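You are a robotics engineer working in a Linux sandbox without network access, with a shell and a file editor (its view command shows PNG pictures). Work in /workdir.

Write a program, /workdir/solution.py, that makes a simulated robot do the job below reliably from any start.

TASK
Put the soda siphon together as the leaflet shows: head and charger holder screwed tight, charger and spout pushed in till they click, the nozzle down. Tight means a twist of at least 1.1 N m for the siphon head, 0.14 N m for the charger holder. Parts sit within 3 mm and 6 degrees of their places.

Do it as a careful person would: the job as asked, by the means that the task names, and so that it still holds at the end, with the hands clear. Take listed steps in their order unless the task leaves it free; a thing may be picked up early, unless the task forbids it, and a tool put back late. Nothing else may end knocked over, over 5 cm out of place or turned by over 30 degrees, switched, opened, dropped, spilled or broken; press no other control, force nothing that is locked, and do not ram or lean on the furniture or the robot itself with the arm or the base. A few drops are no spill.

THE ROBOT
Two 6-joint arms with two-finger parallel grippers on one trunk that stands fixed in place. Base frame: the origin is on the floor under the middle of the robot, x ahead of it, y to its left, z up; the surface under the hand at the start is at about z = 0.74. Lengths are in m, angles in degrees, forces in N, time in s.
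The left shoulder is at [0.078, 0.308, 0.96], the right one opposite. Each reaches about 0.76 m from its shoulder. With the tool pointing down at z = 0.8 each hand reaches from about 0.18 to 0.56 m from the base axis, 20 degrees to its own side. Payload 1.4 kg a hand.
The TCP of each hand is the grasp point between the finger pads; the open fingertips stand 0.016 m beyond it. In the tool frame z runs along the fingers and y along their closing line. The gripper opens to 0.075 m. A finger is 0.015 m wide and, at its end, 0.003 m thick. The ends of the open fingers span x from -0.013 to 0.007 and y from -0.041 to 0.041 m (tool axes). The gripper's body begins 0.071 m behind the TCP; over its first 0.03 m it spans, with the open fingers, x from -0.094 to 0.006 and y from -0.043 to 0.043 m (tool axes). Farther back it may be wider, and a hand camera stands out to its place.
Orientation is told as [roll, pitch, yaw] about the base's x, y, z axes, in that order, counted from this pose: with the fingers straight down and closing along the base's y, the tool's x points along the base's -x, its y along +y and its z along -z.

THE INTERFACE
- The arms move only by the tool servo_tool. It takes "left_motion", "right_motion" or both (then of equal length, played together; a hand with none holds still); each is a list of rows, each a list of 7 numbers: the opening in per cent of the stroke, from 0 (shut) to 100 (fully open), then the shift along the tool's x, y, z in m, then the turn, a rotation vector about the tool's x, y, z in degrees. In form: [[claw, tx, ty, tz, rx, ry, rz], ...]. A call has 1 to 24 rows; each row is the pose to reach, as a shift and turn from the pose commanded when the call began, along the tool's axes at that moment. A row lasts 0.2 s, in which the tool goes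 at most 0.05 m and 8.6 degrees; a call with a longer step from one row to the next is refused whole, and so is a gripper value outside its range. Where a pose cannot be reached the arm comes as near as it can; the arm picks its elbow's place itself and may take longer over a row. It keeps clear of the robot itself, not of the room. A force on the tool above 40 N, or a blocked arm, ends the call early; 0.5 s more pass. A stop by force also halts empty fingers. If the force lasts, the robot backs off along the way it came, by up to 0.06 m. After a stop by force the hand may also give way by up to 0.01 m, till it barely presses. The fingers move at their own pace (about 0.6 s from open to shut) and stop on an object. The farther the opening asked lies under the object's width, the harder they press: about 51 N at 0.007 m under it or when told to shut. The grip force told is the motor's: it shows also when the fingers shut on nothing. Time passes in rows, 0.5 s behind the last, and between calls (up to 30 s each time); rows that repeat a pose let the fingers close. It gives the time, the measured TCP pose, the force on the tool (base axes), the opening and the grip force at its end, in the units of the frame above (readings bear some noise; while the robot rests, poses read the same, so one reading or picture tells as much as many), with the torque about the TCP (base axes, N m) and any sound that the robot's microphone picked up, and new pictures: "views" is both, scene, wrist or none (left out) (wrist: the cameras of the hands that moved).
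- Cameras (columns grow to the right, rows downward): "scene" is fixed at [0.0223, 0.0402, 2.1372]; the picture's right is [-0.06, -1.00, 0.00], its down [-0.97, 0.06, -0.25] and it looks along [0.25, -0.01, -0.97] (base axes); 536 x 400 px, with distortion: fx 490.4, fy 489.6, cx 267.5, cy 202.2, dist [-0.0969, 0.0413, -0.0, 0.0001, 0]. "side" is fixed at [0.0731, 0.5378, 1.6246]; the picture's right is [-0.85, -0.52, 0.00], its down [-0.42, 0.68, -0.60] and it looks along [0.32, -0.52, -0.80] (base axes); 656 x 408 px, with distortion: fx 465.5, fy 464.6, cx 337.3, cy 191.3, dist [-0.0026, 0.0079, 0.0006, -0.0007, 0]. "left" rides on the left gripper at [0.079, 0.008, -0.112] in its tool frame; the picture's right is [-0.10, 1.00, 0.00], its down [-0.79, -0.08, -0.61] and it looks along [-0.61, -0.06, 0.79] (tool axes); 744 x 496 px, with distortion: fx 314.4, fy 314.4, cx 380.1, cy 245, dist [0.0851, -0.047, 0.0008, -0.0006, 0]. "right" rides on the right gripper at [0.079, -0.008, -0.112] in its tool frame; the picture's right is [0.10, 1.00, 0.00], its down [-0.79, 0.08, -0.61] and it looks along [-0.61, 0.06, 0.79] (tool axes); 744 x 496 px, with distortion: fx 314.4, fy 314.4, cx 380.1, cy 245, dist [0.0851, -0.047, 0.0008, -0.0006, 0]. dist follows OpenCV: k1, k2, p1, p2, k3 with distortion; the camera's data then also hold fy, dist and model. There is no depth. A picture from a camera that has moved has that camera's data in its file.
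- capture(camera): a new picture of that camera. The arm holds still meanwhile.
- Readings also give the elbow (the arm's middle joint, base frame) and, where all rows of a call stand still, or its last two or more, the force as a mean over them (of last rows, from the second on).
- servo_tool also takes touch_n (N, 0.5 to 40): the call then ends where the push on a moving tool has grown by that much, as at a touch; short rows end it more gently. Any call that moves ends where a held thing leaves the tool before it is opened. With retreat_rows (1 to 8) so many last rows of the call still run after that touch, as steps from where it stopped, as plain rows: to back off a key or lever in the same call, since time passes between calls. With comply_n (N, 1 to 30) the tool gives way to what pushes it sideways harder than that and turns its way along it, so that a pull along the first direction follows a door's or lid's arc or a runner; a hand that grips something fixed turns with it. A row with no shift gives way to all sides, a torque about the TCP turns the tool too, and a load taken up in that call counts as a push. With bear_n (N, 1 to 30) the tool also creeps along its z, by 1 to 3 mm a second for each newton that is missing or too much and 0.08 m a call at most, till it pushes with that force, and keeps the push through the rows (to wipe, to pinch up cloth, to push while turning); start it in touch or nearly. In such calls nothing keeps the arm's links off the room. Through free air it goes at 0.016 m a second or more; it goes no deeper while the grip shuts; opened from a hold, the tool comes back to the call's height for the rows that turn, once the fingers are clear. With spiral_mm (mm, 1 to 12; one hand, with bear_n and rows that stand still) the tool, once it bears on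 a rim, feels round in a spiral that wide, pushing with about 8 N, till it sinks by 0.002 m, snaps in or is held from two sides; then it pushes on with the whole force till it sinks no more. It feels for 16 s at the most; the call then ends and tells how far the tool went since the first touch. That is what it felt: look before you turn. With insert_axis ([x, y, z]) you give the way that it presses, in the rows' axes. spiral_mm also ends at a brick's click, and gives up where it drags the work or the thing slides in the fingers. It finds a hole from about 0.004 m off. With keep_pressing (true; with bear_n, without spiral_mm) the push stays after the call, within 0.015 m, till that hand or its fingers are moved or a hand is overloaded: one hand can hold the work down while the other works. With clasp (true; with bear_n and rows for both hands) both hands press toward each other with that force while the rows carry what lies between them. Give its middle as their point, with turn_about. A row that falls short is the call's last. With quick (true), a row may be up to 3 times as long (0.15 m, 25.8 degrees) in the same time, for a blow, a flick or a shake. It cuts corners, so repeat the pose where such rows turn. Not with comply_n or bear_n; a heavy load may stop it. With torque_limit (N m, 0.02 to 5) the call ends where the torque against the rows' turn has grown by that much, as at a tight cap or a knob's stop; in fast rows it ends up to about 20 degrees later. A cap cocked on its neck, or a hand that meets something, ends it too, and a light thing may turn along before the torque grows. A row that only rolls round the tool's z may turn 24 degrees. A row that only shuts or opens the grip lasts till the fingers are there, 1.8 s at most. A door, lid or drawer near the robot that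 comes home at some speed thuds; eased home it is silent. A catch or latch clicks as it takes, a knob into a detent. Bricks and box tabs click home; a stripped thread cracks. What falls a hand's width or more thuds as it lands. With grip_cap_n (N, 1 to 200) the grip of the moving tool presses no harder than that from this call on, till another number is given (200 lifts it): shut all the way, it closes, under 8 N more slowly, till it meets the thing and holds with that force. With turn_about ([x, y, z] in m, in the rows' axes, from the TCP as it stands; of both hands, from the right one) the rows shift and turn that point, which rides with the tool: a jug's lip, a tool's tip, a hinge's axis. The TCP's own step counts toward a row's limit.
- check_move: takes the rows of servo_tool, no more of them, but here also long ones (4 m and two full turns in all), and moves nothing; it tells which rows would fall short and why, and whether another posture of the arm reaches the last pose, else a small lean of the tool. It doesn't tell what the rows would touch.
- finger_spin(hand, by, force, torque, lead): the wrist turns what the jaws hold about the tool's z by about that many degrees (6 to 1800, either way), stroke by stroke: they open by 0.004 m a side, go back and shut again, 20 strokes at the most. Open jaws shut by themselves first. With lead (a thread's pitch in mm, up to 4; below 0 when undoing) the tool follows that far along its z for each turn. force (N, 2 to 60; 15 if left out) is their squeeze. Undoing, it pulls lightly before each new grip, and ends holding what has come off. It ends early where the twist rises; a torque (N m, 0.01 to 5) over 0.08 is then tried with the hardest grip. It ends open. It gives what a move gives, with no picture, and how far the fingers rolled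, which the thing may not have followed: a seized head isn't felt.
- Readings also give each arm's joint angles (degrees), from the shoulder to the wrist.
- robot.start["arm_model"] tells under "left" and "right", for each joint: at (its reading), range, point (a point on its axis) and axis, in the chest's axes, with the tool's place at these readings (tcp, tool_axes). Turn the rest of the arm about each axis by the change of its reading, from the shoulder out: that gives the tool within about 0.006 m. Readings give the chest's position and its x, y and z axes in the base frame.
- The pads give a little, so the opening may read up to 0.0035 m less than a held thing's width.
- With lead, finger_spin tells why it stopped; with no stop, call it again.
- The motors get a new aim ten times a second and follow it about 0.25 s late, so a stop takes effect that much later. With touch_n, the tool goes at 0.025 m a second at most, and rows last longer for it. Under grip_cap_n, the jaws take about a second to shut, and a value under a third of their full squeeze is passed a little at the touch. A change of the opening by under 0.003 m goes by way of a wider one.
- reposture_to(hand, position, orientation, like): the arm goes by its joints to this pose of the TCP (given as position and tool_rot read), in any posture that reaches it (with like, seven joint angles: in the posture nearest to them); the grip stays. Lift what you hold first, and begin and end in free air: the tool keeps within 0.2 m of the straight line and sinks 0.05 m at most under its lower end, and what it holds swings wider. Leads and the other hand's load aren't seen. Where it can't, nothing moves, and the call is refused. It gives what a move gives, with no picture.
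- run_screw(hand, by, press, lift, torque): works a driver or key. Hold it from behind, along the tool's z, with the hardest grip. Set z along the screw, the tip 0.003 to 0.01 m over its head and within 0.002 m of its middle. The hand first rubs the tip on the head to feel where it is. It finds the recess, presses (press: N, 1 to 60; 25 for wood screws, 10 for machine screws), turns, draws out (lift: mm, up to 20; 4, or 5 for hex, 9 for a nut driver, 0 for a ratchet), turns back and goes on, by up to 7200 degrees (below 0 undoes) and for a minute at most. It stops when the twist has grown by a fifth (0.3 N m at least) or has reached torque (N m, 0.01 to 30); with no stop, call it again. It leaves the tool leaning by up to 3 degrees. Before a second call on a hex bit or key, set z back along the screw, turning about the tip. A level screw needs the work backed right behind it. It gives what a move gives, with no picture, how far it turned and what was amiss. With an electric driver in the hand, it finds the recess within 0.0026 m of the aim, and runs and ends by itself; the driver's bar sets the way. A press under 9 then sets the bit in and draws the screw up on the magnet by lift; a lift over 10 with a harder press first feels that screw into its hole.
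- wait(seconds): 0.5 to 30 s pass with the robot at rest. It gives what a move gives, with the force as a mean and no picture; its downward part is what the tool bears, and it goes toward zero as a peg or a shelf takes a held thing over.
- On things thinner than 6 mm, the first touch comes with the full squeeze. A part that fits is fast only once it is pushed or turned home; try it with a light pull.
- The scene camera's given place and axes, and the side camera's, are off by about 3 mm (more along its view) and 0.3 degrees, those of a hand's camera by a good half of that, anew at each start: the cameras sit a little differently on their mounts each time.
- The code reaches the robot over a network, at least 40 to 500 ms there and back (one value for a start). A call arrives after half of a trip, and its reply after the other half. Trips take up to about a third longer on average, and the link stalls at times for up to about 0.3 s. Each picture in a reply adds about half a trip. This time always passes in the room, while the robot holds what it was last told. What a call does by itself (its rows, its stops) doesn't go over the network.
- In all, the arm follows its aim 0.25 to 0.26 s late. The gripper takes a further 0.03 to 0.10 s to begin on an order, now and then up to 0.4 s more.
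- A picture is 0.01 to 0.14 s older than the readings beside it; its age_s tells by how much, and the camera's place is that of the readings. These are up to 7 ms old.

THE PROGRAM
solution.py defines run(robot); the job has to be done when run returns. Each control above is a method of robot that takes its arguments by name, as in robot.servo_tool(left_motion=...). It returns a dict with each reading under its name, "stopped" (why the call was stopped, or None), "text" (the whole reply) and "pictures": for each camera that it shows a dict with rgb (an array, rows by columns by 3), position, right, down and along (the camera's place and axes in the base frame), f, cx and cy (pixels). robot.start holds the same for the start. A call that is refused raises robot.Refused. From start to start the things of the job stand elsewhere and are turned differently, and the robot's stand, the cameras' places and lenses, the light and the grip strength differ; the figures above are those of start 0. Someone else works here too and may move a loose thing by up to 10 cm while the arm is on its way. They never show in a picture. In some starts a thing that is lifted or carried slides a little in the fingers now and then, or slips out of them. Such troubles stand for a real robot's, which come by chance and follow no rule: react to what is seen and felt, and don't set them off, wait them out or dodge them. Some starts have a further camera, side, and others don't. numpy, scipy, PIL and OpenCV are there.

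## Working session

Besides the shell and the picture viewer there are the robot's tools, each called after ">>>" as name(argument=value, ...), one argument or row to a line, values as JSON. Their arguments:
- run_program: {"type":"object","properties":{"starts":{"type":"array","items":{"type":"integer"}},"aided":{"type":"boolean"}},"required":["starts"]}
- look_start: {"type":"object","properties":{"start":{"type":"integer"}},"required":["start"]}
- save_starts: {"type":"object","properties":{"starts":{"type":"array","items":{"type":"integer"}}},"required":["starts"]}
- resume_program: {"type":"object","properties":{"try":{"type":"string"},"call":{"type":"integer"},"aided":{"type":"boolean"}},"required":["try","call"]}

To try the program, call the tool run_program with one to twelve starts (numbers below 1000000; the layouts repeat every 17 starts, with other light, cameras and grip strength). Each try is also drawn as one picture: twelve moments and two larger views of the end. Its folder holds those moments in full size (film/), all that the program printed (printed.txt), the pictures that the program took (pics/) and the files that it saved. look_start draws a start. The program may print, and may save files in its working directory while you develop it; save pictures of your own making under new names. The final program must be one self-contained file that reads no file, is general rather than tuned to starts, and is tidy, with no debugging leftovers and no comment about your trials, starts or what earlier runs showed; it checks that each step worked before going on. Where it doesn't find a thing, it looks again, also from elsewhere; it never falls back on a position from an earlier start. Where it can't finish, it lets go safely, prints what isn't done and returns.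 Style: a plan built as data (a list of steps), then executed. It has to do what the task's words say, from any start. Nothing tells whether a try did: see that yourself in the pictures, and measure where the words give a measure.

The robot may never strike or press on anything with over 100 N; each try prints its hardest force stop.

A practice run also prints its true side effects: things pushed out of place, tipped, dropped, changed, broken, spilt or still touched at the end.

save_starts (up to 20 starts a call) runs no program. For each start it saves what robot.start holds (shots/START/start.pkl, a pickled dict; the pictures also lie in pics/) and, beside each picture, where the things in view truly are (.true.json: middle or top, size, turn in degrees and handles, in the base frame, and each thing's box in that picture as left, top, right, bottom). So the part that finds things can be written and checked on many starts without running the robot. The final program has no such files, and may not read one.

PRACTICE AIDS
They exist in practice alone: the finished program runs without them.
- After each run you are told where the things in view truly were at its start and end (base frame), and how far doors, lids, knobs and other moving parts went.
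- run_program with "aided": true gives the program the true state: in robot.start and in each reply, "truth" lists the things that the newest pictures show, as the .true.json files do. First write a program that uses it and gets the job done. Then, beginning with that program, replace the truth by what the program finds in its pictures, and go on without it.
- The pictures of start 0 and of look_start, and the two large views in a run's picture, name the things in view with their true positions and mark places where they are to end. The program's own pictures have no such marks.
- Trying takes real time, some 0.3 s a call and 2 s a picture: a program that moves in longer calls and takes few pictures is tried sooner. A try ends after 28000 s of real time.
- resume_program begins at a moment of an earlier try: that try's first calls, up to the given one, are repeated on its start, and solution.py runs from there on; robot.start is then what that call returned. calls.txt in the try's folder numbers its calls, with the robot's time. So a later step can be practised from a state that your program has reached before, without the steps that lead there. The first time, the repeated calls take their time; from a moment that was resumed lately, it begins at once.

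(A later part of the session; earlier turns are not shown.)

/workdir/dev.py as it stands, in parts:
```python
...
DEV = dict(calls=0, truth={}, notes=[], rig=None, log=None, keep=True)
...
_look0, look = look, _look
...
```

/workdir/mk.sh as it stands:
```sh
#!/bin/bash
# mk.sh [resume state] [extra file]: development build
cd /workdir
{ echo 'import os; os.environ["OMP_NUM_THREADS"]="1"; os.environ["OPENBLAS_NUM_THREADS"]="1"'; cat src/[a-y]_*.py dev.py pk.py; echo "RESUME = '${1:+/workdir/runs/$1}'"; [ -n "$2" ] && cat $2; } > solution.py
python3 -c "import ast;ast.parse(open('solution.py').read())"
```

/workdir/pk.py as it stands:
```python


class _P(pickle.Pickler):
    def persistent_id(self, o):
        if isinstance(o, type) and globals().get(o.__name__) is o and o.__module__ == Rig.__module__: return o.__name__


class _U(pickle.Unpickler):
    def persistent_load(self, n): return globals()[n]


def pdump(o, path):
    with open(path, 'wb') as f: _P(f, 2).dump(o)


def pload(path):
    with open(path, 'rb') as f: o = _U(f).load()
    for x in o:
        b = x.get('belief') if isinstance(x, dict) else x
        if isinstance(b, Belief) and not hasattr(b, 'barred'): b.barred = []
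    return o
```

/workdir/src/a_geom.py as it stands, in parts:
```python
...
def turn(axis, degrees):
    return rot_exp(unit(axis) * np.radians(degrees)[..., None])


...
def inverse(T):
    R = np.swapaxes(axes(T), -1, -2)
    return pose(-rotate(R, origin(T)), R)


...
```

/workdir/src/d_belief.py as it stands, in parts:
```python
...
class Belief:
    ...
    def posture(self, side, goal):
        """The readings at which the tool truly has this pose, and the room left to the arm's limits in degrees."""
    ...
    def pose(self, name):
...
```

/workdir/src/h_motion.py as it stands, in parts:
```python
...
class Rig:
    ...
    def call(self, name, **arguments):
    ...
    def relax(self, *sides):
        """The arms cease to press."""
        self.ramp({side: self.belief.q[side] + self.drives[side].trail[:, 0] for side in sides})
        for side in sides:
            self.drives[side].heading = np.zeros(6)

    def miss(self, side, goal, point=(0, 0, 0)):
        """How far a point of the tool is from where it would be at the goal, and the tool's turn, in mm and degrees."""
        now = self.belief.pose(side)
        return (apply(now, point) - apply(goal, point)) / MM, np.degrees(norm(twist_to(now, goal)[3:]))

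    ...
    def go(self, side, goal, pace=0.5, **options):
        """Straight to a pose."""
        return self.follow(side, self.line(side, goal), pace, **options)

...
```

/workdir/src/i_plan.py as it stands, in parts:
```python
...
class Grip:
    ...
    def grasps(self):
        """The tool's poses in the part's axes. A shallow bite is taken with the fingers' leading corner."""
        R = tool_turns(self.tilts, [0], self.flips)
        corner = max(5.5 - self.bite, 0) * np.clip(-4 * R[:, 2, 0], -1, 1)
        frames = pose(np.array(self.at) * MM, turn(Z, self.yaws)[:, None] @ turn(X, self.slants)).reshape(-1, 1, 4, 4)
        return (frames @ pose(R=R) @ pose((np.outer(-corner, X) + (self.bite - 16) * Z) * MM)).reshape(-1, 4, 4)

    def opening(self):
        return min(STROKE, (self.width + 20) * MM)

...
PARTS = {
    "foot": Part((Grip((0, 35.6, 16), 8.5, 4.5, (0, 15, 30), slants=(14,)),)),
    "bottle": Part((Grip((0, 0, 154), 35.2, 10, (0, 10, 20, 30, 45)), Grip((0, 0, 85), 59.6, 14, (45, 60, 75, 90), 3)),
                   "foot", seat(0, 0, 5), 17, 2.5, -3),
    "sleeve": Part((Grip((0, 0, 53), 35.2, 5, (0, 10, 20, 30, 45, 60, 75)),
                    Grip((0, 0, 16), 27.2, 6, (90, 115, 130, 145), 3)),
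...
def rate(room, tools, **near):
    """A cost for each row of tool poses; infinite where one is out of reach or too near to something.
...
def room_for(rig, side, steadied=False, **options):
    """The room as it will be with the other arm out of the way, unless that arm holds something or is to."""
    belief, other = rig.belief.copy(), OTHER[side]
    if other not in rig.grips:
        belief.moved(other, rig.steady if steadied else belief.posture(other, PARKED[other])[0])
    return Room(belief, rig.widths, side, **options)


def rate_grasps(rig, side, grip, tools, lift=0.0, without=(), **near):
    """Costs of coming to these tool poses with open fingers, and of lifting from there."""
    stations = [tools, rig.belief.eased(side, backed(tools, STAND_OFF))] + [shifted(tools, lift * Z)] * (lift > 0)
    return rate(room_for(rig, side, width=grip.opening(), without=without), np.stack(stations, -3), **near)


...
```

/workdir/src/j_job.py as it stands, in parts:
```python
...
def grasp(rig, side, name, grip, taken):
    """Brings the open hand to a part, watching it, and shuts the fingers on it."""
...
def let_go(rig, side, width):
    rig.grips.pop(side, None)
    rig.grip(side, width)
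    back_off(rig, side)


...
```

```bash
cd /workdir; cat t50.py | head -30; for s in 47 53 54 59 60 63 64 66 67; do echo "# $s $(grep 'WIND head' runs/033_start$s/log.txt | awk '{printf "%s/%s:%s ", $4,$6,$8}') | $(grep 'WIND holder' runs/033_start$s/log.txt | awk '{printf "%s:%s ", $6,$8}')"; done; python3 t50.py 033_start47 033_start59 033_start60 033_start63 033_start66 | cut -c1-220 | tail -30
```

```text
# final tightening: both hands' readings
from lib import *
import sys,re
for d in sys.argv[1:]:
    txt=open(f'runs/{d}/log.txt').read().split('\n')
    i=[k for k,l in enumerate(txt) if 'WIND head' in l and float(l.split()[7])>1.0][0]
    j=max(k for k in range(i) if 'trim' in txt[k])
    ns=[int(l.split()[0][1:]) for l in txt[j:i] if l.startswith(' #')]
    C={c[0]:c for c in calls(d)}; rig=state(d,8) if os.path.exists(f'runs/{d}/state8.pkl') else state(d,7)
    b=rig.belief; print(d, txt[i][:100]); first=None
    for n in ns[-13:] if len(sys.argv)>2 else ns:
        c=C[n]; r=c[3]
        for s in SIDES: b.moved(s,c[4][s])
        R,Lh=b.pose('right'),b.pose('left')
        if first is None: first=R.copy(),Lh.copy()
        ang=lambda A,B:np.degrees(angle_about(Z,A[:3,1],B[:3,1]))
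        print(f"  {n} R {ang(first[0],R):6.1f} d{np.round((origin(R)-origin(first[0]))*1000,1)} T{r['right_ft_torque'][2]:5.2f} F{np.round(r.get('right_mean force',r['right_force']),1)} w{r['right_width']*1000:.1f}/{r['right_grip_force']:.0f} | L {ang(first[1],Lh):5.1f} d{np.round((origin(Lh)-origin(first[1]))*1000,1)} T{r['left_ft_torque'][2]:5.2f} F{np.round(r['left_force'],1)} w{r['left_width']*1000:.1f}")
# 47 105/104:0.12 180/179:0.10 185/184:0.15 180/179:0.13 190/189:0.14 180/179:0.12 175/61:1.40 -27/-26:0.01  | 225:0.02 230:0.02 230:0.05 230:0.03 166:0.53 
# 53 185/184:0.13 180/179:0.12 185/184:0.14 180/179:0.12 180/179:0.11 180/163:1.43 58/57:0.10  | 
# 54 230/229:0.12 190/189:0.12 180/179:0.10 180/179:0.11 180/179:0.12 185/111:1.52 96/95:0.04  | 
# 59 160/159:0.13 185/184:0.14 190/189:0.13 160/159:0.12 200/199:0.12 160/159:0.13 205/20:1.33 -152/-152:0.10  | 149:0.02 148:0.02 148:0.02 149:0.03 154:0.00 155:0.03 155:0.03 24:0.74 
# 60 90/89:0.08 195/194:0.13 175/174:0.10 185/184:0.11 180/179:0.11 180/179:0.10 185/70:1.44 -24/-22:0.08  | 154:0.00 154:0.01 160:0.00 159:0.00 160:0.00 162:0.05 135:0.76 
# 63 70/69:0.12 170/169:0.12 195/194:0.10 180/179:0.12 170/169:0.13 195/194:0.11 170/89:1.33 115/114:0.11  | 135:0.03 133:0.01 140:0.00 139:0.00 138:0.03 138:0.04 138:0.02 121:0.79 
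# 64 105/104:0.11 210/209:0.12 175/174:0.11 185/184:0.12 185/184:0.11 175/174:0.12 170/34:1.68  | 
# 66 215/214:0.10 210/209:0.11 160/159:0.12 195/194:0.14 185/184:0.11 190/111:1.60 -83/-82:0.09  | 200:0.00 210:0.04 209:0.05 210:0.06 215:0.00 38:0.49 
# 67 125/124:0.11 185/184:0.13 180/179:0.13 180/179:0.15 185/184:0.13 180/179:0.11 185/41:1.56 7/7:0.05  | 
  393 R  -82.3 d[-4.3  0.2 -0.6] T 1.50 F[-1.9 -1.1 -2. ] w34.3/57 | L  -0.3 d[-0.8  0.6  0.9] T-1.28 F[2.6 0.8 0.5] w58.6
  394 R  -87.4 d[-4.3  0.3 -0.7] T 1.56 F[-0.   0.6  0.1] w34.5/58 | L  -0.4 d[-1.3  0.1  0.6] T-1.37 F[3.5 0.  0.6] w58.6
  395 R  -92.5 d[-3.3  0.7 -0.7] T 1.51 F[0.6 1.  1.5] w34.7/58 | L  -0.4 d[-1.4  0.   0.5] T-1.26 F[1.8 0.5 0.7] w58.6
033_start63    WIND head plan 170 went 89 twist 1.33 friction 0.10 short -7.7 (88.0, 0.898, 0)
  386 R    0.0 d[0. 0. 0.] T 0.02 F[-2.6 -3.1  0.1] w33.9/50 | L   0.0 d[0. 0. 0.] T 0.05 F[-0.2  0.7  2.3] w59.1
  387 R  -49.4 d[-1.  -1.7  0. ] T 0.20 F[4.9 2.9 2.4] w33.9/50 | L  -0.0 d[ 0.  -0.1 -0.1] T-0.15 F[0.9 0.1 2.1] w59.1
  388 R  -85.8 d[-2.8 -1.2 -0.5] T-0.10 F[ 1.  -0.2  2. ] w33.9/50 | L  -0.1 d[-0.2 -0.2  0.5] T 0.05 F[-0.5 -0.1  1.2] w59.1
  389 R  -86.1 d[-2.8 -1.1 -0.6] T 0.48 F[ 0.8 -0.7  0.4] w33.9/50 | L  -0.1 d[-0.2 -0.2  0.6] T-0.39 F[0.  0.1 0.4] w59.1
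  390 R  -89.6 d[-2.1 -1.9 -0.5] T 0.89 F[-0.2 -2.1 -0. ] w33.9/50 | L  -0.1 d[-0.5 -0.4  0.6] T-0.77 F[ 0.5  0.6 -0.3] w59.1
  391 R  -94.6 d[-2.2 -1.8 -0.5] T 1.18 F[-0.2 -1.3  0.2] w33.9/50 | L  -0.2 d[-1.1 -0.8  0.5] T-1.04 F[ 0.6 -0.9  0.3] w58.9
  392 R -100.8 d[-2.5 -1.9 -0.6] T 1.08 F[-2.9 -3.8 -1.6] w33.9/50 | L  -0.2 d[-1.1 -1.4  0.7] T-0.95 F[ 0.9 -2.3  0.2] w58.8
  393 R -103.2 d[-3.1 -1.9 -0.6] T 1.22 F[-4.  -5.5 -2.8] w33.9/50 | L  -0.2 d[-1.2 -1.3  0.7] T-1.02 F[ 0.7 -1.1  0.3] w58.8
  394 R -108.4 d[-3.6 -2.1 -0.8] T 1.15 F[-3.2 -4.3 -1.4] w34.0/50 | L  -0.4 d[-2.  -1.7  0.9] T-1.00 F[ 0.9 -1.9 -0.7] w58.8
  395 R -111.9 d[-4.1 -1.9 -0.7] T 1.07 F[-3.8 -5.1 -1.9] w34.1/50 | L  -0.6 d[-2.6 -2.7  0.9] T-0.94 F[ 1.  -3.   0.6] w58.4
  396 R -113.6 d[-3.8 -1.5 -0. ] T 1.43 F[-4.6 -5.9 -3.2] w34.1/50 | L  -0.6 d[-2.8 -2.8  0.8] T-1.29 F[ 0.9 -0.7  0.2] w58.4
  397 R -120.7 d[-5.2 -1.4 -0.2] T 1.27 F[-5.8 -5.3 -2.2] w34.9/50 | L  -0.6 d[-2.9 -2.8  0.8] T-1.20 F[ 0.9 -1.1 -0.2] w58.4
033_start66    WIND head plan 190 went 111 twist 1.60 friction 0.12 short -6.5 (-110.0, 0.898, 1)
  371 R    0.0 d[0. 0. 0.] T 1.27 F[3.9 4.5 3.2] w35.0/57 | L   0.0 d[0. 0. 0.] T-1.16 F[-0.2  0.3 -0.1] w58.9
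  372 R   -4.6 d[-1.   0.6 -0.4] T 1.13 F[2.4 3.4 1.9] w34.9/58 | L   0.0 d[ 0.  0. -0.] T-0.99 F[-0.4 -0.1 -1.3] w58.9
  373 R   -9.9 d[-0.9  1.9 -0.5] T 0.78 F[3.4 3.9 3.5] w34.4/58 | L   0.1 d[ 0.2  0.1 -0. ] T-0.65 F[-1.4 -0.4 -0.4] w58.9
  374 R  -12.2 d[-0.8  2.  -0.4] T 0.68 F[5.  4.  4.2] w34.7/56 | L   0.1 d[ 0.2  0.2 -0. ] T-0.54 F[-1.1  0.3 -0.3] w58.9
  375 R  -16.2 d[ 0.8  2.3 -0.4] T 0.52 F[4.8 3.3 3.9] w33.9/54 | L   0.1 d[0.4 0.5 0.1] T-0.46 F[-0.6  0.6  1.2] w58.9
  376 R  -18.3 d[ 1.1  2.3 -0.4] T 0.75 F[3.1 1.2 2.8] w34.1/53 | L   0.1 d[0.5 0.5 0.1] T-0.59 F[-0.9  0.9 -0.3] w58.9
  377 R  -21.1 d[ 1.2  2.5 -0.2] T 1.27 F[5.9 3.2 3.8] w34.4/54 | L   0.0 d[0.2 0.4 0.1] T-1.02 F[-0.3  0.7 -0.6] w58.9
  378 R  -27.2 d[ 0.6  2.8 -0.4] T 1.32 F[4.  3.6 3.6] w34.7/58 | L   0.0 d[0.2 0.3 0.1] T-1.20 F[-0.1  0.3  0.3] w58.9
  379 R  -32.6 d[ 0.3  3.1 -0.5] T 1.12 F[4.3 4.4 4. ] w35.1/58 | L   0.1 d[0.4 0.2 0.1] T-1.01 F[ 0.4  0.6 -0.1] w58.9
  380 R  -35.6 d[-0.3  3.2 -0.4] T 1.00 F[2.7 2.6 2.8] w35.1/58 | L   0.1 d[0.4 0.1 0.1] T-0.90 F[ 0.   0.8 -0.6] w58.9
  381 R  -38.0 d[-0.5  2.7 -0.4] T 1.22 F[5.1 4.4 4.9] w34.6/58 | L   0.1 d[ 0.2  0.  -0. ] T-1.13 F[ 0.1 -0.2  0.3] w58.9
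  382 R  -41.4 d[-0.7  2.5 -0.6] T 1.53 F[2.8 2.2 2.1] w35.2/59 | L  -0.0 d[-0.4 -0.3 -0. ] T-1.38 F[-0.4 -0.8 -1.2] w58.9
  383 R  -44.5 d[-0.5  2.4 -0.7] T 1.72 F[3.4 4.  4.3] w35.2/58 | L  -0.0 d[-0.5 -0.5 -0. ] T-1.63 F[ 0.5 -0.2 -0.9] w58.7
```

```bash
cd /workdir; cat > x8.py <<'E'

def experiment(rig):
    b = rig.belief
    grip = PARTS['spout'].grips[0]
    for sign in (1, -1):
        tools = b.pose('spout') @ grip.grasps()
        arcs = b.pose('spout') @ pose(R=turn(X, sign * np.array([0, 10, 20, 30])))[None] @ grip.grasps()[:, None]
        cost = rate(room_for(rig, 'right', width=grip.opening(), without=['spout']), arcs) + rate_grasps(rig, 'right', grip, tools, spout=0.5, head=0)
        print(cost)
        grasp(rig, 'right', 'spout', grip, grip.grasps()[cost.argmin()])
        hand, S = b.pose('right'), b.pose('spout')
        for a in sign * np.array((6, 12, 18, 24, 30)):
            goal = S @ pose(R=turn(X, a)) @ inverse(S) @ hand
            if b.posture('right', goal)[1] < 0: print('unreachable', a); break
            rig.go('right', goal, 0.3, free=False)
            rig.call('capture', camera='right')
            t = DEV['truth']['spout']
            print(a, np.round(rig.miss('right', goal)[1], 1), np.round(np.array(rig.reply['right_ft_torque']) @ S[:3, 0], 2), rig.widths['right'], t['centre'], t['foot_top_z'], t['yaw'], DEV['truth']['head']['tilt'], rig.heard)
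        rig.relax('right')
        let_go(rig, 'right', 0.03); look(rig, 'right', 'spout'); t = DEV['truth']['spout']; print(t['centre'], t['foot_top_z'], t['yaw'])
PLAN = PLAN[:3] + PLAN[6:10] + [('x', experiment)]
TRIES = 2
E
./mk.sh "" x8.py
```

```text
(no output)
```

>>> run_program(
  starts=[47,60],
  aided=true,
)

```text
start 47: the program ran to its end; ended at 1016 s after 532 calls; force stops 0; side effects: siphon head is still touched; siphon spout is still touched; picture: runs/035_start47/film.png
truly, at the start (base frame, m): siphon foot middle [0.273, -0.053, 0.751], turned -178.0 degrees; siphon bottle middle [0.332, 0.1, 0.822], turned -17.0 degrees; neck sleeve middle [0.254, 0.093, 0.768], turned 16.0 degrees; riser tube middle [0.422, -0.013, 0.75], turned 7.0 degrees; head gasket middle [0.427, -0.11, 0.743], turned 165.0 degrees; siphon head middle [0.417, -0.4, 0.774], turned -160.0 degrees; siphon spout middle [0.327, -0.285, 0.778], turned -63.0 degrees; soda charger middle [0.2, -0.3, 0.772], turned -37.0 degrees; charger holder middle [0.185, -0.235, 0.777], turned -86.0 degrees; drying block middle [0.302, -0.241, 0.76], turned -63.0 degrees; leaflet middle [0.586, -0.058, 0.873], turned -93.0 degrees; garnish tin middle [0.195, -0.59, 0.752], turned -90.0 degrees; syrup flask middle [0.265, -0.676, 0.751], turned -93.0 degrees
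truly, at the end (base frame, m): siphon foot middle [0.297, -0.055, 0.751], turned -41.0 degrees; siphon bottle middle [0.297, -0.054, 0.828], turned 107.0 degrees; neck sleeve middle [0.254, 0.093, 0.768], turned 16.0 degrees; riser tube middle [0.422, -0.013, 0.75], turned 7.0 degrees; head gasket middle [0.427, -0.11, 0.743], turned 165.0 degrees; siphon head middle [0.317, -0.066, 0.933], turned -65.0 degrees; siphon spout middle [0.275, -0.091, 0.931], turned -37.0 degrees; soda charger middle [0.2, -0.3, 0.772], turned -37.0 degrees; charger holder middle [0.185, -0.235, 0.777], turned -86.0 degrees; drying block middle [0.303, -0.241, 0.76], turned -63.0 degrees; leaflet middle [0.586, -0.058, 0.873], turned -93.0 degrees
#378 the head binds before it is down
#532 the spout does not click
#532 no hand can put the spout in another place
FAILED 6 fit ['spout']

start 60: the program ran to its end; ended at 604 s after 325 calls; force stops 0; side effects: siphon head is still touched; picture: runs/035_start60/film.png
truly, at the start (base frame, m): siphon foot middle [0.353, -0.092, 0.751], turned -178.0 degrees; siphon bottle middle [0.427, 0.233, 0.822], turned 85.0 degrees; neck sleeve middle [0.356, 0.059, 0.768], turned 2.0 degrees; riser tube middle [0.474, 0.074, 0.75], turned 96.0 degrees; head gasket middle [0.452, 0.011, 0.743], turned -97.0 degrees; siphon head middle [0.501, -0.13, 0.774], turned -139.0 degrees; siphon spout middle [0.392, -0.32, 0.778], turned -90.0 degrees; soda charger middle [0.494, -0.406, 0.772], turned 161.0 degrees; charger holder middle [0.327, -0.415, 0.777], turned 116.0 degrees; drying block middle [0.39, -0.27, 0.76], turned -90.0 degrees; ice block middle [0.31, 0.47, 0.757], turned -96.0 degrees; gold strainer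 lid middle [0.415, 0.43, 0.764], turned -90.0 degrees; ice dish middle [0.31, 0.5, 0.744], turned -90.0 degrees; gold shaker tin middle [0.415, 0.535, 0.795], turned -90.0 degrees; ice block middle [0.31, 0.53, 0.757], turned -82.0 degrees; gold shaker cap middle [0.51, 0.43, 0.751], turned -90.0 degrees
truly, at the end (base frame, m): siphon foot middle [0.323, -0.06, 0.751], turned 121.0 degrees; siphon bottle middle [0.322, -0.06, 0.828], turned 6.0 degrees; neck sleeve middle [0.378, 0.084, 0.756], turned -39.0 degrees; riser tube middle [0.474, 0.074, 0.75], turned 96.0 degrees; head gasket middle [0.452, 0.011, 0.743], turned -97.0 degrees; siphon head middle [0.345, -0.057, 0.933], turned -25.0 degrees; siphon spout middle [0.301, -0.108, 0.932], turned -25.0 degrees; soda charger middle [0.494, -0.406, 0.772], turned 161.0 degrees; charger holder middle [0.327, -0.415, 0.777], turned 116.0 degrees; drying block middle [0.39, -0.27, 0.76], turned -90.0 degrees; leaflet middle [0.694, -0.07, 0.873], turned -90.0 degrees
#106 the helping hand cannot get at the siphon
[inf inf inf inf 1.8 inf 1.3 inf 1.3 inf]
6 0.9 -0.11 0.0155 [0.302, -0.104, 0.933] [0.915, 0.951] -25.0 0 snappop
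12 0.5 -0.09 0.0155 [0.3, -0.105, 0.933] [0.915, 0.952] -25.0 0 snappop
18 0.5 -0.07 0.0155 [0.299, -0.105, 0.933] [0.914, 0.952] -25.0 0 snappop
24 0.9 -0.1 0.0155 [0.298, -0.105, 0.934] [0.915, 0.953] -25.0 0 snappop
30 0.6 -0.06 0.0155 [0.297, -0.104, 0.935] [0.915, 0.954] -25.0 0 snappop
[0.297, -0.104, 0.934] [0.913, 0.954] -23.0
[2.5 inf 1.9 inf 1.6 inf 1.5 inf 1.4 inf]
-6 0.2 0.13 0.0142 [0.294, -0.103, 0.933] [0.912, 0.954] -31.0 0 snappop
-12 0.3 0.1 0.0142 [0.294, -0.104, 0.933] [0.912, 0.953] -32.0 0 snappop
-18 0.4 0.13 0.0142 [0.295, -0.105, 0.932] [0.912, 0.953] -33.0 1 snappop
-24 0.5 0.1 0.0142 [0.295, -0.105, 0.932] [0.912, 0.952] -34.0 1 snappop
-30 0.5 0.11 0.0142 [0.297, -0.105, 0.931] [0.912, 0.951] -35.0 1 snappop
[0.301, -0.108, 0.932] [0.912, 0.952] -25.0
```

```bash
cd /workdir; grep -l "pop" runs/*/log.txt; awk '/heard: snap/,0' runs/035_start60/log.txt | grep -v "go miss\|in hand" | sed 's/  */ /g' | cut -c1-220 | head -32; grep -h -o "heard: [a-z, ]*" runs/03*/log.txt runs/02[89]*/log.txt | sort | uniq -c
```

```text
runs/035_start60/log.txt
 #280 548s servo l n4 p[332.2 -45.8 908.8] F[4.2 1.8 0.1] T[-0.25, 0.13, -0.17] w50.0/58 r n4 p[310.5 -92. 955.5] F[-5. -6.9 -2.7] T[0.1, -0.02, 0.18] w15.7/58 heard: snap
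 #281 550s servo l n4 p[331.8 -46.3 908.9] F[ 7.8 5.5 -0.2] T[-0.14, 0.12, -0.18] w50.0/58 r n4 p[310.5 -90.6 955.1] F[-6.2 -9.2 -3.8] T[0.11, 0.0, 0.1] w15.7/58 
 #282 551s servo l n5 p[332.3 -45.4 908.6] F[2.9 1.2 0.1] T[-0.2, 0.12, -0.12] w50.0/58 r n5 p[310.2 -91.6 955.2] F[-0.3 -1.1 -1. ] T[0.09, -0.03, 0.1] w15.7/58 
 #283 552s servo r n2 p[310.2 -91.6 955.3] F[-0. -1.4 -0.6] T[-0.02, 0.02, 0.07] w28.7/0 
 #284 554s servo r n6 p[305.8 -95.5 993.8] F[-0.9 -0.1 -3.2] T[0.03, -0.07, -0.08] w28.7/0 
 foot on None [334.3 -46.7 740.2] tilt 0.3 yaw -146 true [0.324, -0.061, 0.751] z[0.74, 0.762] tilt 0 yaw 121.0
 bottle on foot [-0.1 -0.6 5.3] tilt 0.4 yaw 17 true [0.322, -0.06, 0.828] z[0.745, 0.91] tilt 1 yaw 6.0
 head on bottle [ 0.2 -0.7 153.3] tilt 0.5 yaw -24 true [0.345, -0.057, 0.933] z[0.898, 0.968] tilt 1 yaw -25.0
 spout on head [ -0.2 -32.6 45. ] tilt 0.2 yaw 66 true [0.301, -0.105, 0.933] z[0.916, 0.951] tilt 90 yaw -25.0
== step 7 experiment [] after call 284 real 485s cpu 61
 #285 556s servo r n8 p[ 296.9 -119.8 1004.4] F[2.5 2.9 2.8] T[-0.1, 0.04, -0.08] w36.7/0 
 #286 LOOK r spout=True righ+0.56/1 bott+0.59/1 gask+0.73/0 foot+0.65/1 tube+0.69/0 head+0.38/1 spou+0.43/2
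 #287 559s servo r n6 p[ 308.3 -104.8 960.5] F[ 0.9 -1. 2.8] T[-0.03, 0.08, 0.08] w36.7/0 
 #288 LOOK r spout=True righ+0.57/1 bott+0.58/1 gask+0.72/1 foot+0.67/1 tube+0.74/1 head+0.35/1 spou+0.33/2
 #289 561s servo r n4 p[308.9 -95.1 952.9] F[ 0.9 -1. 2.9] T[-0.11, -0.01, 0.05] w36.7/0 
 #290 562s servo r n3 p[309.6 -95.9 951.6] F[ 1.8 -0.2 2.6] T[-0.01, 0.08, 0.01] w36.7/0 
 trim True in 1 miss [ 0.2 0.6 -1.4] 0.3deg
 #291 564s servo r n2 p[309.3 -96.1 951.3] F[ 0.9 -0.5 2.3] T[0.03, 0.06, 0.04] w15.5/58 
 #292 565s servo r n5 p[311.3 -96.2 950.9] F[-4.7 -1.5 -2.4] T[0.01, -0.12, -0.08] w15.5/58 heard: pop
 #294 567s servo r n6 p[311.6 -97.9 951.1] F[-5.2 -1.1 -2.2] T[-0.06, -0.07, -0.11] w15.5/58 
 #296 569s servo r n6 p[312.6 -98.3 950.7] F[-5.6 -0.8 -2.2] T[-0.05, -0.06, -0.09] w15.5/58 
 #298 571s servo r n6 p[312.7 -98.7 951. ] F[-5.7 -0.4 -2.5] T[-0.06, -0.08, -0.04] w15.5/58 
 #300 573s servo r n6 p[313.4 -99.2 950.5] F[-5.5 -0.1 -1.8] T[-0.08, -0.03, -0.05] w15.5/58 
 #302 575s servo r n4 p[313.3 -99.1 950.4] F[-0.5 0.5 -0.5] T[-0.02, 0.0, 0.02] w15.5/58 
 #303 576s servo r n2 p[313.4 -99.2 950.3] F[ 0.1 0.3 -0.5] T[-0.02, -0.01, 0.02] w29.5/0 
 #304 579s servo r n8 p[ 320.5 -124. 979. ] F[-4.5 0.5 -2.6] T[-0.08, -0.03, -0.05] w29.5/0 
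 #305 LOOK r spout=True righ+0.54/1 bott+0.55/1 gask+0.61/0 foot+0.70/1 tube+0.77/1 head+0.36/1 spou+0.34/2
 #306 583s servo r n14 p[ 287.5 -142.6 982.7] F[1.8 0.3 2.7] T[-0.02, 0.01, 0.07] w36.4/0 
 #307 LOOK r spout=True righ+0.49/0 bott+0.46/1 gask+0.84/0 tube+0.74/0 head+0.30/2 spou+0.18/1
 #308 586s servo r n9 p[ 300.3 -108.2 952.1] F[ 1. -2. 3.2] T[-0.02, 0.06, 0.07] w36.4/0 
 #309 LOOK r spout=None righ+0.47/1 bott+0.44/2 gask+0.74/0 tube+0.73/0 head+0.32/1 spou?0.18/1
 #310 588s servo r n5 p[303.8 -98.4 947.5] F[-1.6 -2.9 -0.9] T[-0.05, 0.07, 0.11] w36.4/0 
      1 heard: pop
     45 heard: snap
     16 heard: thud
      2 heard: thud, thud
```

```bash
cd /workdir; grep "WIND\|^!!\|^== \|TAKE\|PUSH" runs/035_start47/log.txt | sed 's/  */ /g' | cut -c1-160 | tail -48
```

```text
== step 0 survey [] after call 0 real 0s cpu 0
== step 1 place_foot [] after call 20 real 36s cpu 19
 TAKE foot left cost 0.9 grip (0, 35.6, 16) tilt 14 up 0.0
== step 2 fit ['bottle'] after call 37 real 61s cpu 21
 TAKE bottle left cost 0.6 grip (0, 0, 154) tilt 0 up 0.0
 PUSH bottle calls 1 miss [ 0.2 -0.7 0.8] to seat [-0.4 -0.6 9.8]
 PUSH bottle calls 1 miss [-1. 0.7 2.5] to seat [-0.2 1.2 -0.5]
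== step 3 fit ['head'] after call 63 real 106s cpu 28
 TAKE head right cost 0.7 grip (0, 0, 46.5) tilt 10 up -0.2
 PUSH head calls 1 miss [-0.3 -0.9 -0.4] to seat [-0.5 -0.7 13.6]
 PUSH head calls 1 miss [-0.7 -0.5 1.1] to seat [-0.8 -0.3 2.1]
 PUSH head calls 1 miss [-0.9 -0.7 1.8] to seat [-1. -0.4 0.8]
== step 4 screw ['head'] after call 102 real 157s cpu 34
 WIND head plan 150 went 149 twist 0.11 friction 0.08 short 0.6 (-178.0, 0.906, 1)
 WIND head plan 165 went 164 twist 0.14 friction 0.09 short -0.7 (18.0, 0.904, 0)
 WIND head plan 200 went 199 twist 0.15 friction 0.09 short -1.6 (179.0, 0.903, 0)
 WIND head plan 165 went 164 twist 0.13 friction 0.08 short -3.2 (15.0, 0.901, 0)
 WIND head plan 200 went 199 twist 0.13 friction 0.09 short -4.3 (176.0, 0.9, 0)
 WIND head plan 170 went 169 twist 0.15 friction 0.09 short -5.9 (7.0, 0.898, 1)
 WIND head plan 190 went 22 twist 1.42 friction 0.09 short -7.2 (-37.0, 0.898, 0)
 WIND head plan -115 went -6 twist 1.30 friction 0.10 short -6.1 (-29.0, 0.898, 1)
 WIND head plan -120 went -6 twist 1.34 friction 0.10 short -7.7 (-24.0, 0.898, 1)
 WIND head plan -115 went -7 twist 1.46 friction 0.10 short -8.0 (-10.0, 0.898, 1)
 WIND head plan -95 went -92 twist 0.14 friction 0.10 short -8.1 (80.0, 0.899, 0)
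 WIND head plan -190 went -189 twist 0.11 friction 0.10 short -7.2 (-92.0, 0.9, 0)
 WIND head plan -180 went -179 twist 0.11 friction 0.10 short -6.4 (86.0, 0.902, 0)
 WIND head plan -73 went -71 twist 0.13 friction 0.09 short -4.6 (157.0, 0.902, 0)
!! TROUBLE after call 378: the head binds before it is down < screw
 WIND head plan 140 went 139 twist 0.11 friction 0.10 short -3.9 (19.0, 0.901, 0)
 WIND head plan 185 went 184 twist 0.11 friction 0.10 short -5.0 (-165.0, 0.9, 0)
 WIND head plan 180 went 179 twist 0.11 friction 0.10 short -6.5 (16.0, 0.898, 0)
 WIND head plan 180 went 33 twist 1.70 friction 0.11 short -7.9 (-44.0, 0.898, 0)
== step 5 swivel [] after call 474 real 825s cpu 78
 WIND head plan 22 went 22 twist 0.01 friction 0.12 short -8.4 (-65.0, 0.898, 0)
== step 6 fit ['spout'] after call 489 real 844s cpu 80
 TAKE spout right cost 0.7 grip (-17, 0, 0) tilt 10 up -0.2
 PUSH spout calls 1 miss [ 0.4 -1.3 0.8] to seat [-4.9 -1.1 0.8]
!! TROUBLE after call 532: the spout does not click < fit insert press_home
!! TROUBLE after call 532: no hand can put the spout in another place < tidy_up free_place
== FAILED
```

```bash
cd /workdir; awk '/ #462 /,0' runs/035_start47/log.txt | grep "LOOK\|WIND\|head on\|^==\|^!!\|PUSH" | sed 's/  */ /g' | cut -c1-200 | head -40; for r in runs/031_* runs/033_*; do grep -q "== step 9" $r/log.txt && echo $r $(grep "WIND head" $r/log.txt | awk '$8>1.0 {print "went",$6,"twist",$8,$13,"prev",p} {p=$13}') $(awk '/== step 8/,/== step 9/' $r/log.txt | grep "head on" | tail -1 | awk '{print $(NF-13), $(NF-12),$(NF-11),$(NF-10),$NF}'); done
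```

```text
 WIND head plan 180 went 33 twist 1.70 friction 0.11 short -7.9 (-44.0, 0.898, 0)
 #473 LOOK r head=True righ+0.54/1 bott+0.46/1 gask+0.75/1 bloc+0.81/1 slee+0.69/1 head+0.22/2 spou+0.65/0
 #474 LOOK l left+0.57/1 bott+0.39/5 gask+0.76/2 bloc+0.64/2 tube+0.77/0 head+0.34/2 spou+0.38/1
 head on bottle [ 0.1 -0.1 153.7] tilt 0.3 yaw -12 true [0.321, -0.06, 0.932] z[0.898, 0.967] tilt 0 yaw -44.0
== step 5 swivel [] after call 474 real 825s cpu 78
 #477 LOOK l left+0.68/1 bott+0.47/1 foot+0.73/1 bloc+0.83/3 slee+0.72/2 head+0.36/0 spou+0.57/1
 #480 LOOK r head=True righ+0.63/0 bott+0.51/0 foot+0.74/1 tube+0.54/0 slee+0.68/1 head+0.21/2
 #482 LOOK r head=True righ+0.66/0 bott+0.47/1 foot+0.73/0 tube+0.36/1 slee+0.64/1 head+0.23/1
 WIND head plan 22 went 22 twist 0.01 friction 0.12 short -8.4 (-65.0, 0.898, 0)
 #489 LOOK r head=True righ+0.65/0 bott+0.54/0 gask+0.76/1 foot+0.76/1 tube?0.22/0 slee+0.65/1 head+0.22/2
 head on bottle [ 0.1 -0.3 153.5] tilt 0.2 yaw -39 true [0.318, -0.069, 0.932] z[0.898, 0.967] tilt 0 yaw -65.0
== step 6 fit ['spout'] after call 489 real 844s cpu 80
 #493 LOOK l bottle=True left+0.50/1 bott+0.59/1 foot+0.72/0 bloc+0.72/1 head+0.21/1 spou+0.44/1
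 #495 LOOK l bottle=True left+0.50/1 bott+0.45/1 foot+0.68/0 bloc+0.69/0 slee+0.82/1 head+0.19/0
 #500 LOOK l left+0.30/1 bott+0.36/0 char+0.56/1 head+0.20/1
 #502 LOOK r spout=True righ+0.68/1 bott+0.55/1 foot+0.77/1 bloc+0.83/1 tube+0.69/0 spou+0.62/0
 #504 LOOK r spout=True righ+0.64/1 bott+0.42/1 foot+0.77/1 bloc+0.85/1 tube+0.67/0 spou+0.52/1
 #508 LOOK r spout=True righ+0.61/1 bott+0.52/1 gask+0.74/1 foot+0.77/0 bloc+0.82/1 tube+0.64/0 spou+0.58/1
 #510 LOOK r spout=True righ+0.47/1 gask+0.74/0 foot+0.68/0 bloc+0.78/1 tube+0.59/0 slee+0.63/0 spou+0.49/1
 #512 LOOK l spout=True,bottle=True left+0.38/1 bott+0.35/1 char+0.51/1 head+0.20/1 spou+0.33/1
 #513 LOOK r spout=True,bottle=True righ+0.51/1 bott+0.64/1 gask+0.76/0 foot+0.71/0 tube+0.59/1 slee+0.67/1 spou+0.47/0
 PUSH spout calls 1 miss [ 0.4 -1.3 0.8] to seat [-4.9 -1.1 0.8]
 #521 LOOK l spout=None,bottle=True left+0.41/1 bott+0.36/1 char+0.51/0 head?0.18/1
 #522 LOOK r spout=True,bottle=True righ+0.58/1 bott+0.61/1 gask+0.74/1 foot+0.71/0 tube+0.61/0 slee+0.67/1 head?0.11/1 spou+0.56/1
 #531 LOOK l spout=None,bottle=None left+0.37/1 bloc?0.03/0 head?0.18/1
 #532 LOOK r spout=True,bottle=True righ+0.39/1 bott+0.53/2 gask+0.75/1 foot+0.74/1 tube+0.41/4 slee+0.65/4 head?0.13/1 spou+0.62/1
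!! TROUBLE after call 532: the spout does not click < fit insert press_home
 head on bottle [ 0.2 -0.3 153.4] tilt 0.2 yaw -37 true [0.317, -0.066, 0.933] z[0.898, 0.968] tilt 1 yaw -65.0
!! TROUBLE after call 532: no hand can put the spout in another place < tidy_up free_place
 head on bottle [ 0.2 -0.3 153.4] tilt 0.2 yaw -37 true [0.317, -0.066, 0.933] z[0.898, 0.968] tilt 1 yaw -65.0
 head on bottle [ 0.2 -0.3 153.4] tilt 0.2 yaw -37 true [0.317, -0.066, 0.933] z[0.898, 0.968] tilt 1 yaw -65.0
== FAILED
runs/031_start20 went 96 twist 1.59 (57.0, prev (172.0, tilt 1.1 yaw -31 -31.0
runs/031_start36 went 22 twist 1.44 (-14.0, prev (15.0, tilt 0.5 yaw -29 -29.0
runs/031_start39 went 163 twist 1.12 (-149.0, prev (15.0, went 4 twist 1.67 (-160.0, prev (-149.0, tilt 0.4 yaw -29 -29.0
runs/031_start43 went 5 twist 1.46 (15.0, prev (28.0, tilt 0.8 yaw -26 -27.0
runs/031_start46 went 74 twist 1.53 (96.0, prev (-164.0, tilt 0.6 yaw -29 -30.0
runs/031_start48 went 66 twist 1.59 (116.0, prev (-156.0, tilt 0.2 yaw -28 -29.0
runs/031_start49 went 51 twist 1.51 (116.0, prev (-171.0, tilt 0.6 yaw -28 -29.0
runs/031_start50 went 17 twist 1.51 (-11.0, prev (24.0, tilt 1.3 yaw -31 -31.0
runs/033_start47 went 61 twist 1.40 (-61.0, prev (11.0, tilt 0.8 yaw -35 -35.0
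runs/033_start53 went 163 twist 1.43 (25.0, prev (-168.0, tilt 0.1 yaw -31 -31.0
runs/033_start54 went 111 twist 1.52 (58.0, prev (173.0, tilt 0.8 yaw -37 -37.0
runs/033_start59 went 20 twist 1.33 (-180.0, prev (-155.0, tilt 0.2 yaw -26 -27.0
runs/033_start60 went 70 twist 1.44 (-58.0, prev (18.0, tilt 0.8 yaw -34 -35.0
runs/033_start63 went 89 twist 1.33 (88.0, prev (-161.0, tilt 0.7 yaw -25 -25.0
runs/033_start64 went 34 twist 1.68 (-44.0, prev (3.0, tilt 1.6 yaw -41 -43.0
runs/033_start66 went 111 twist 1.60 (-110.0, prev (12.0, tilt 1.1 yaw -27 -28.0
runs/033_start67 went 41 twist 1.56 (-25.0, prev (25.0, tilt 1.4 yaw -30 -30.0
```

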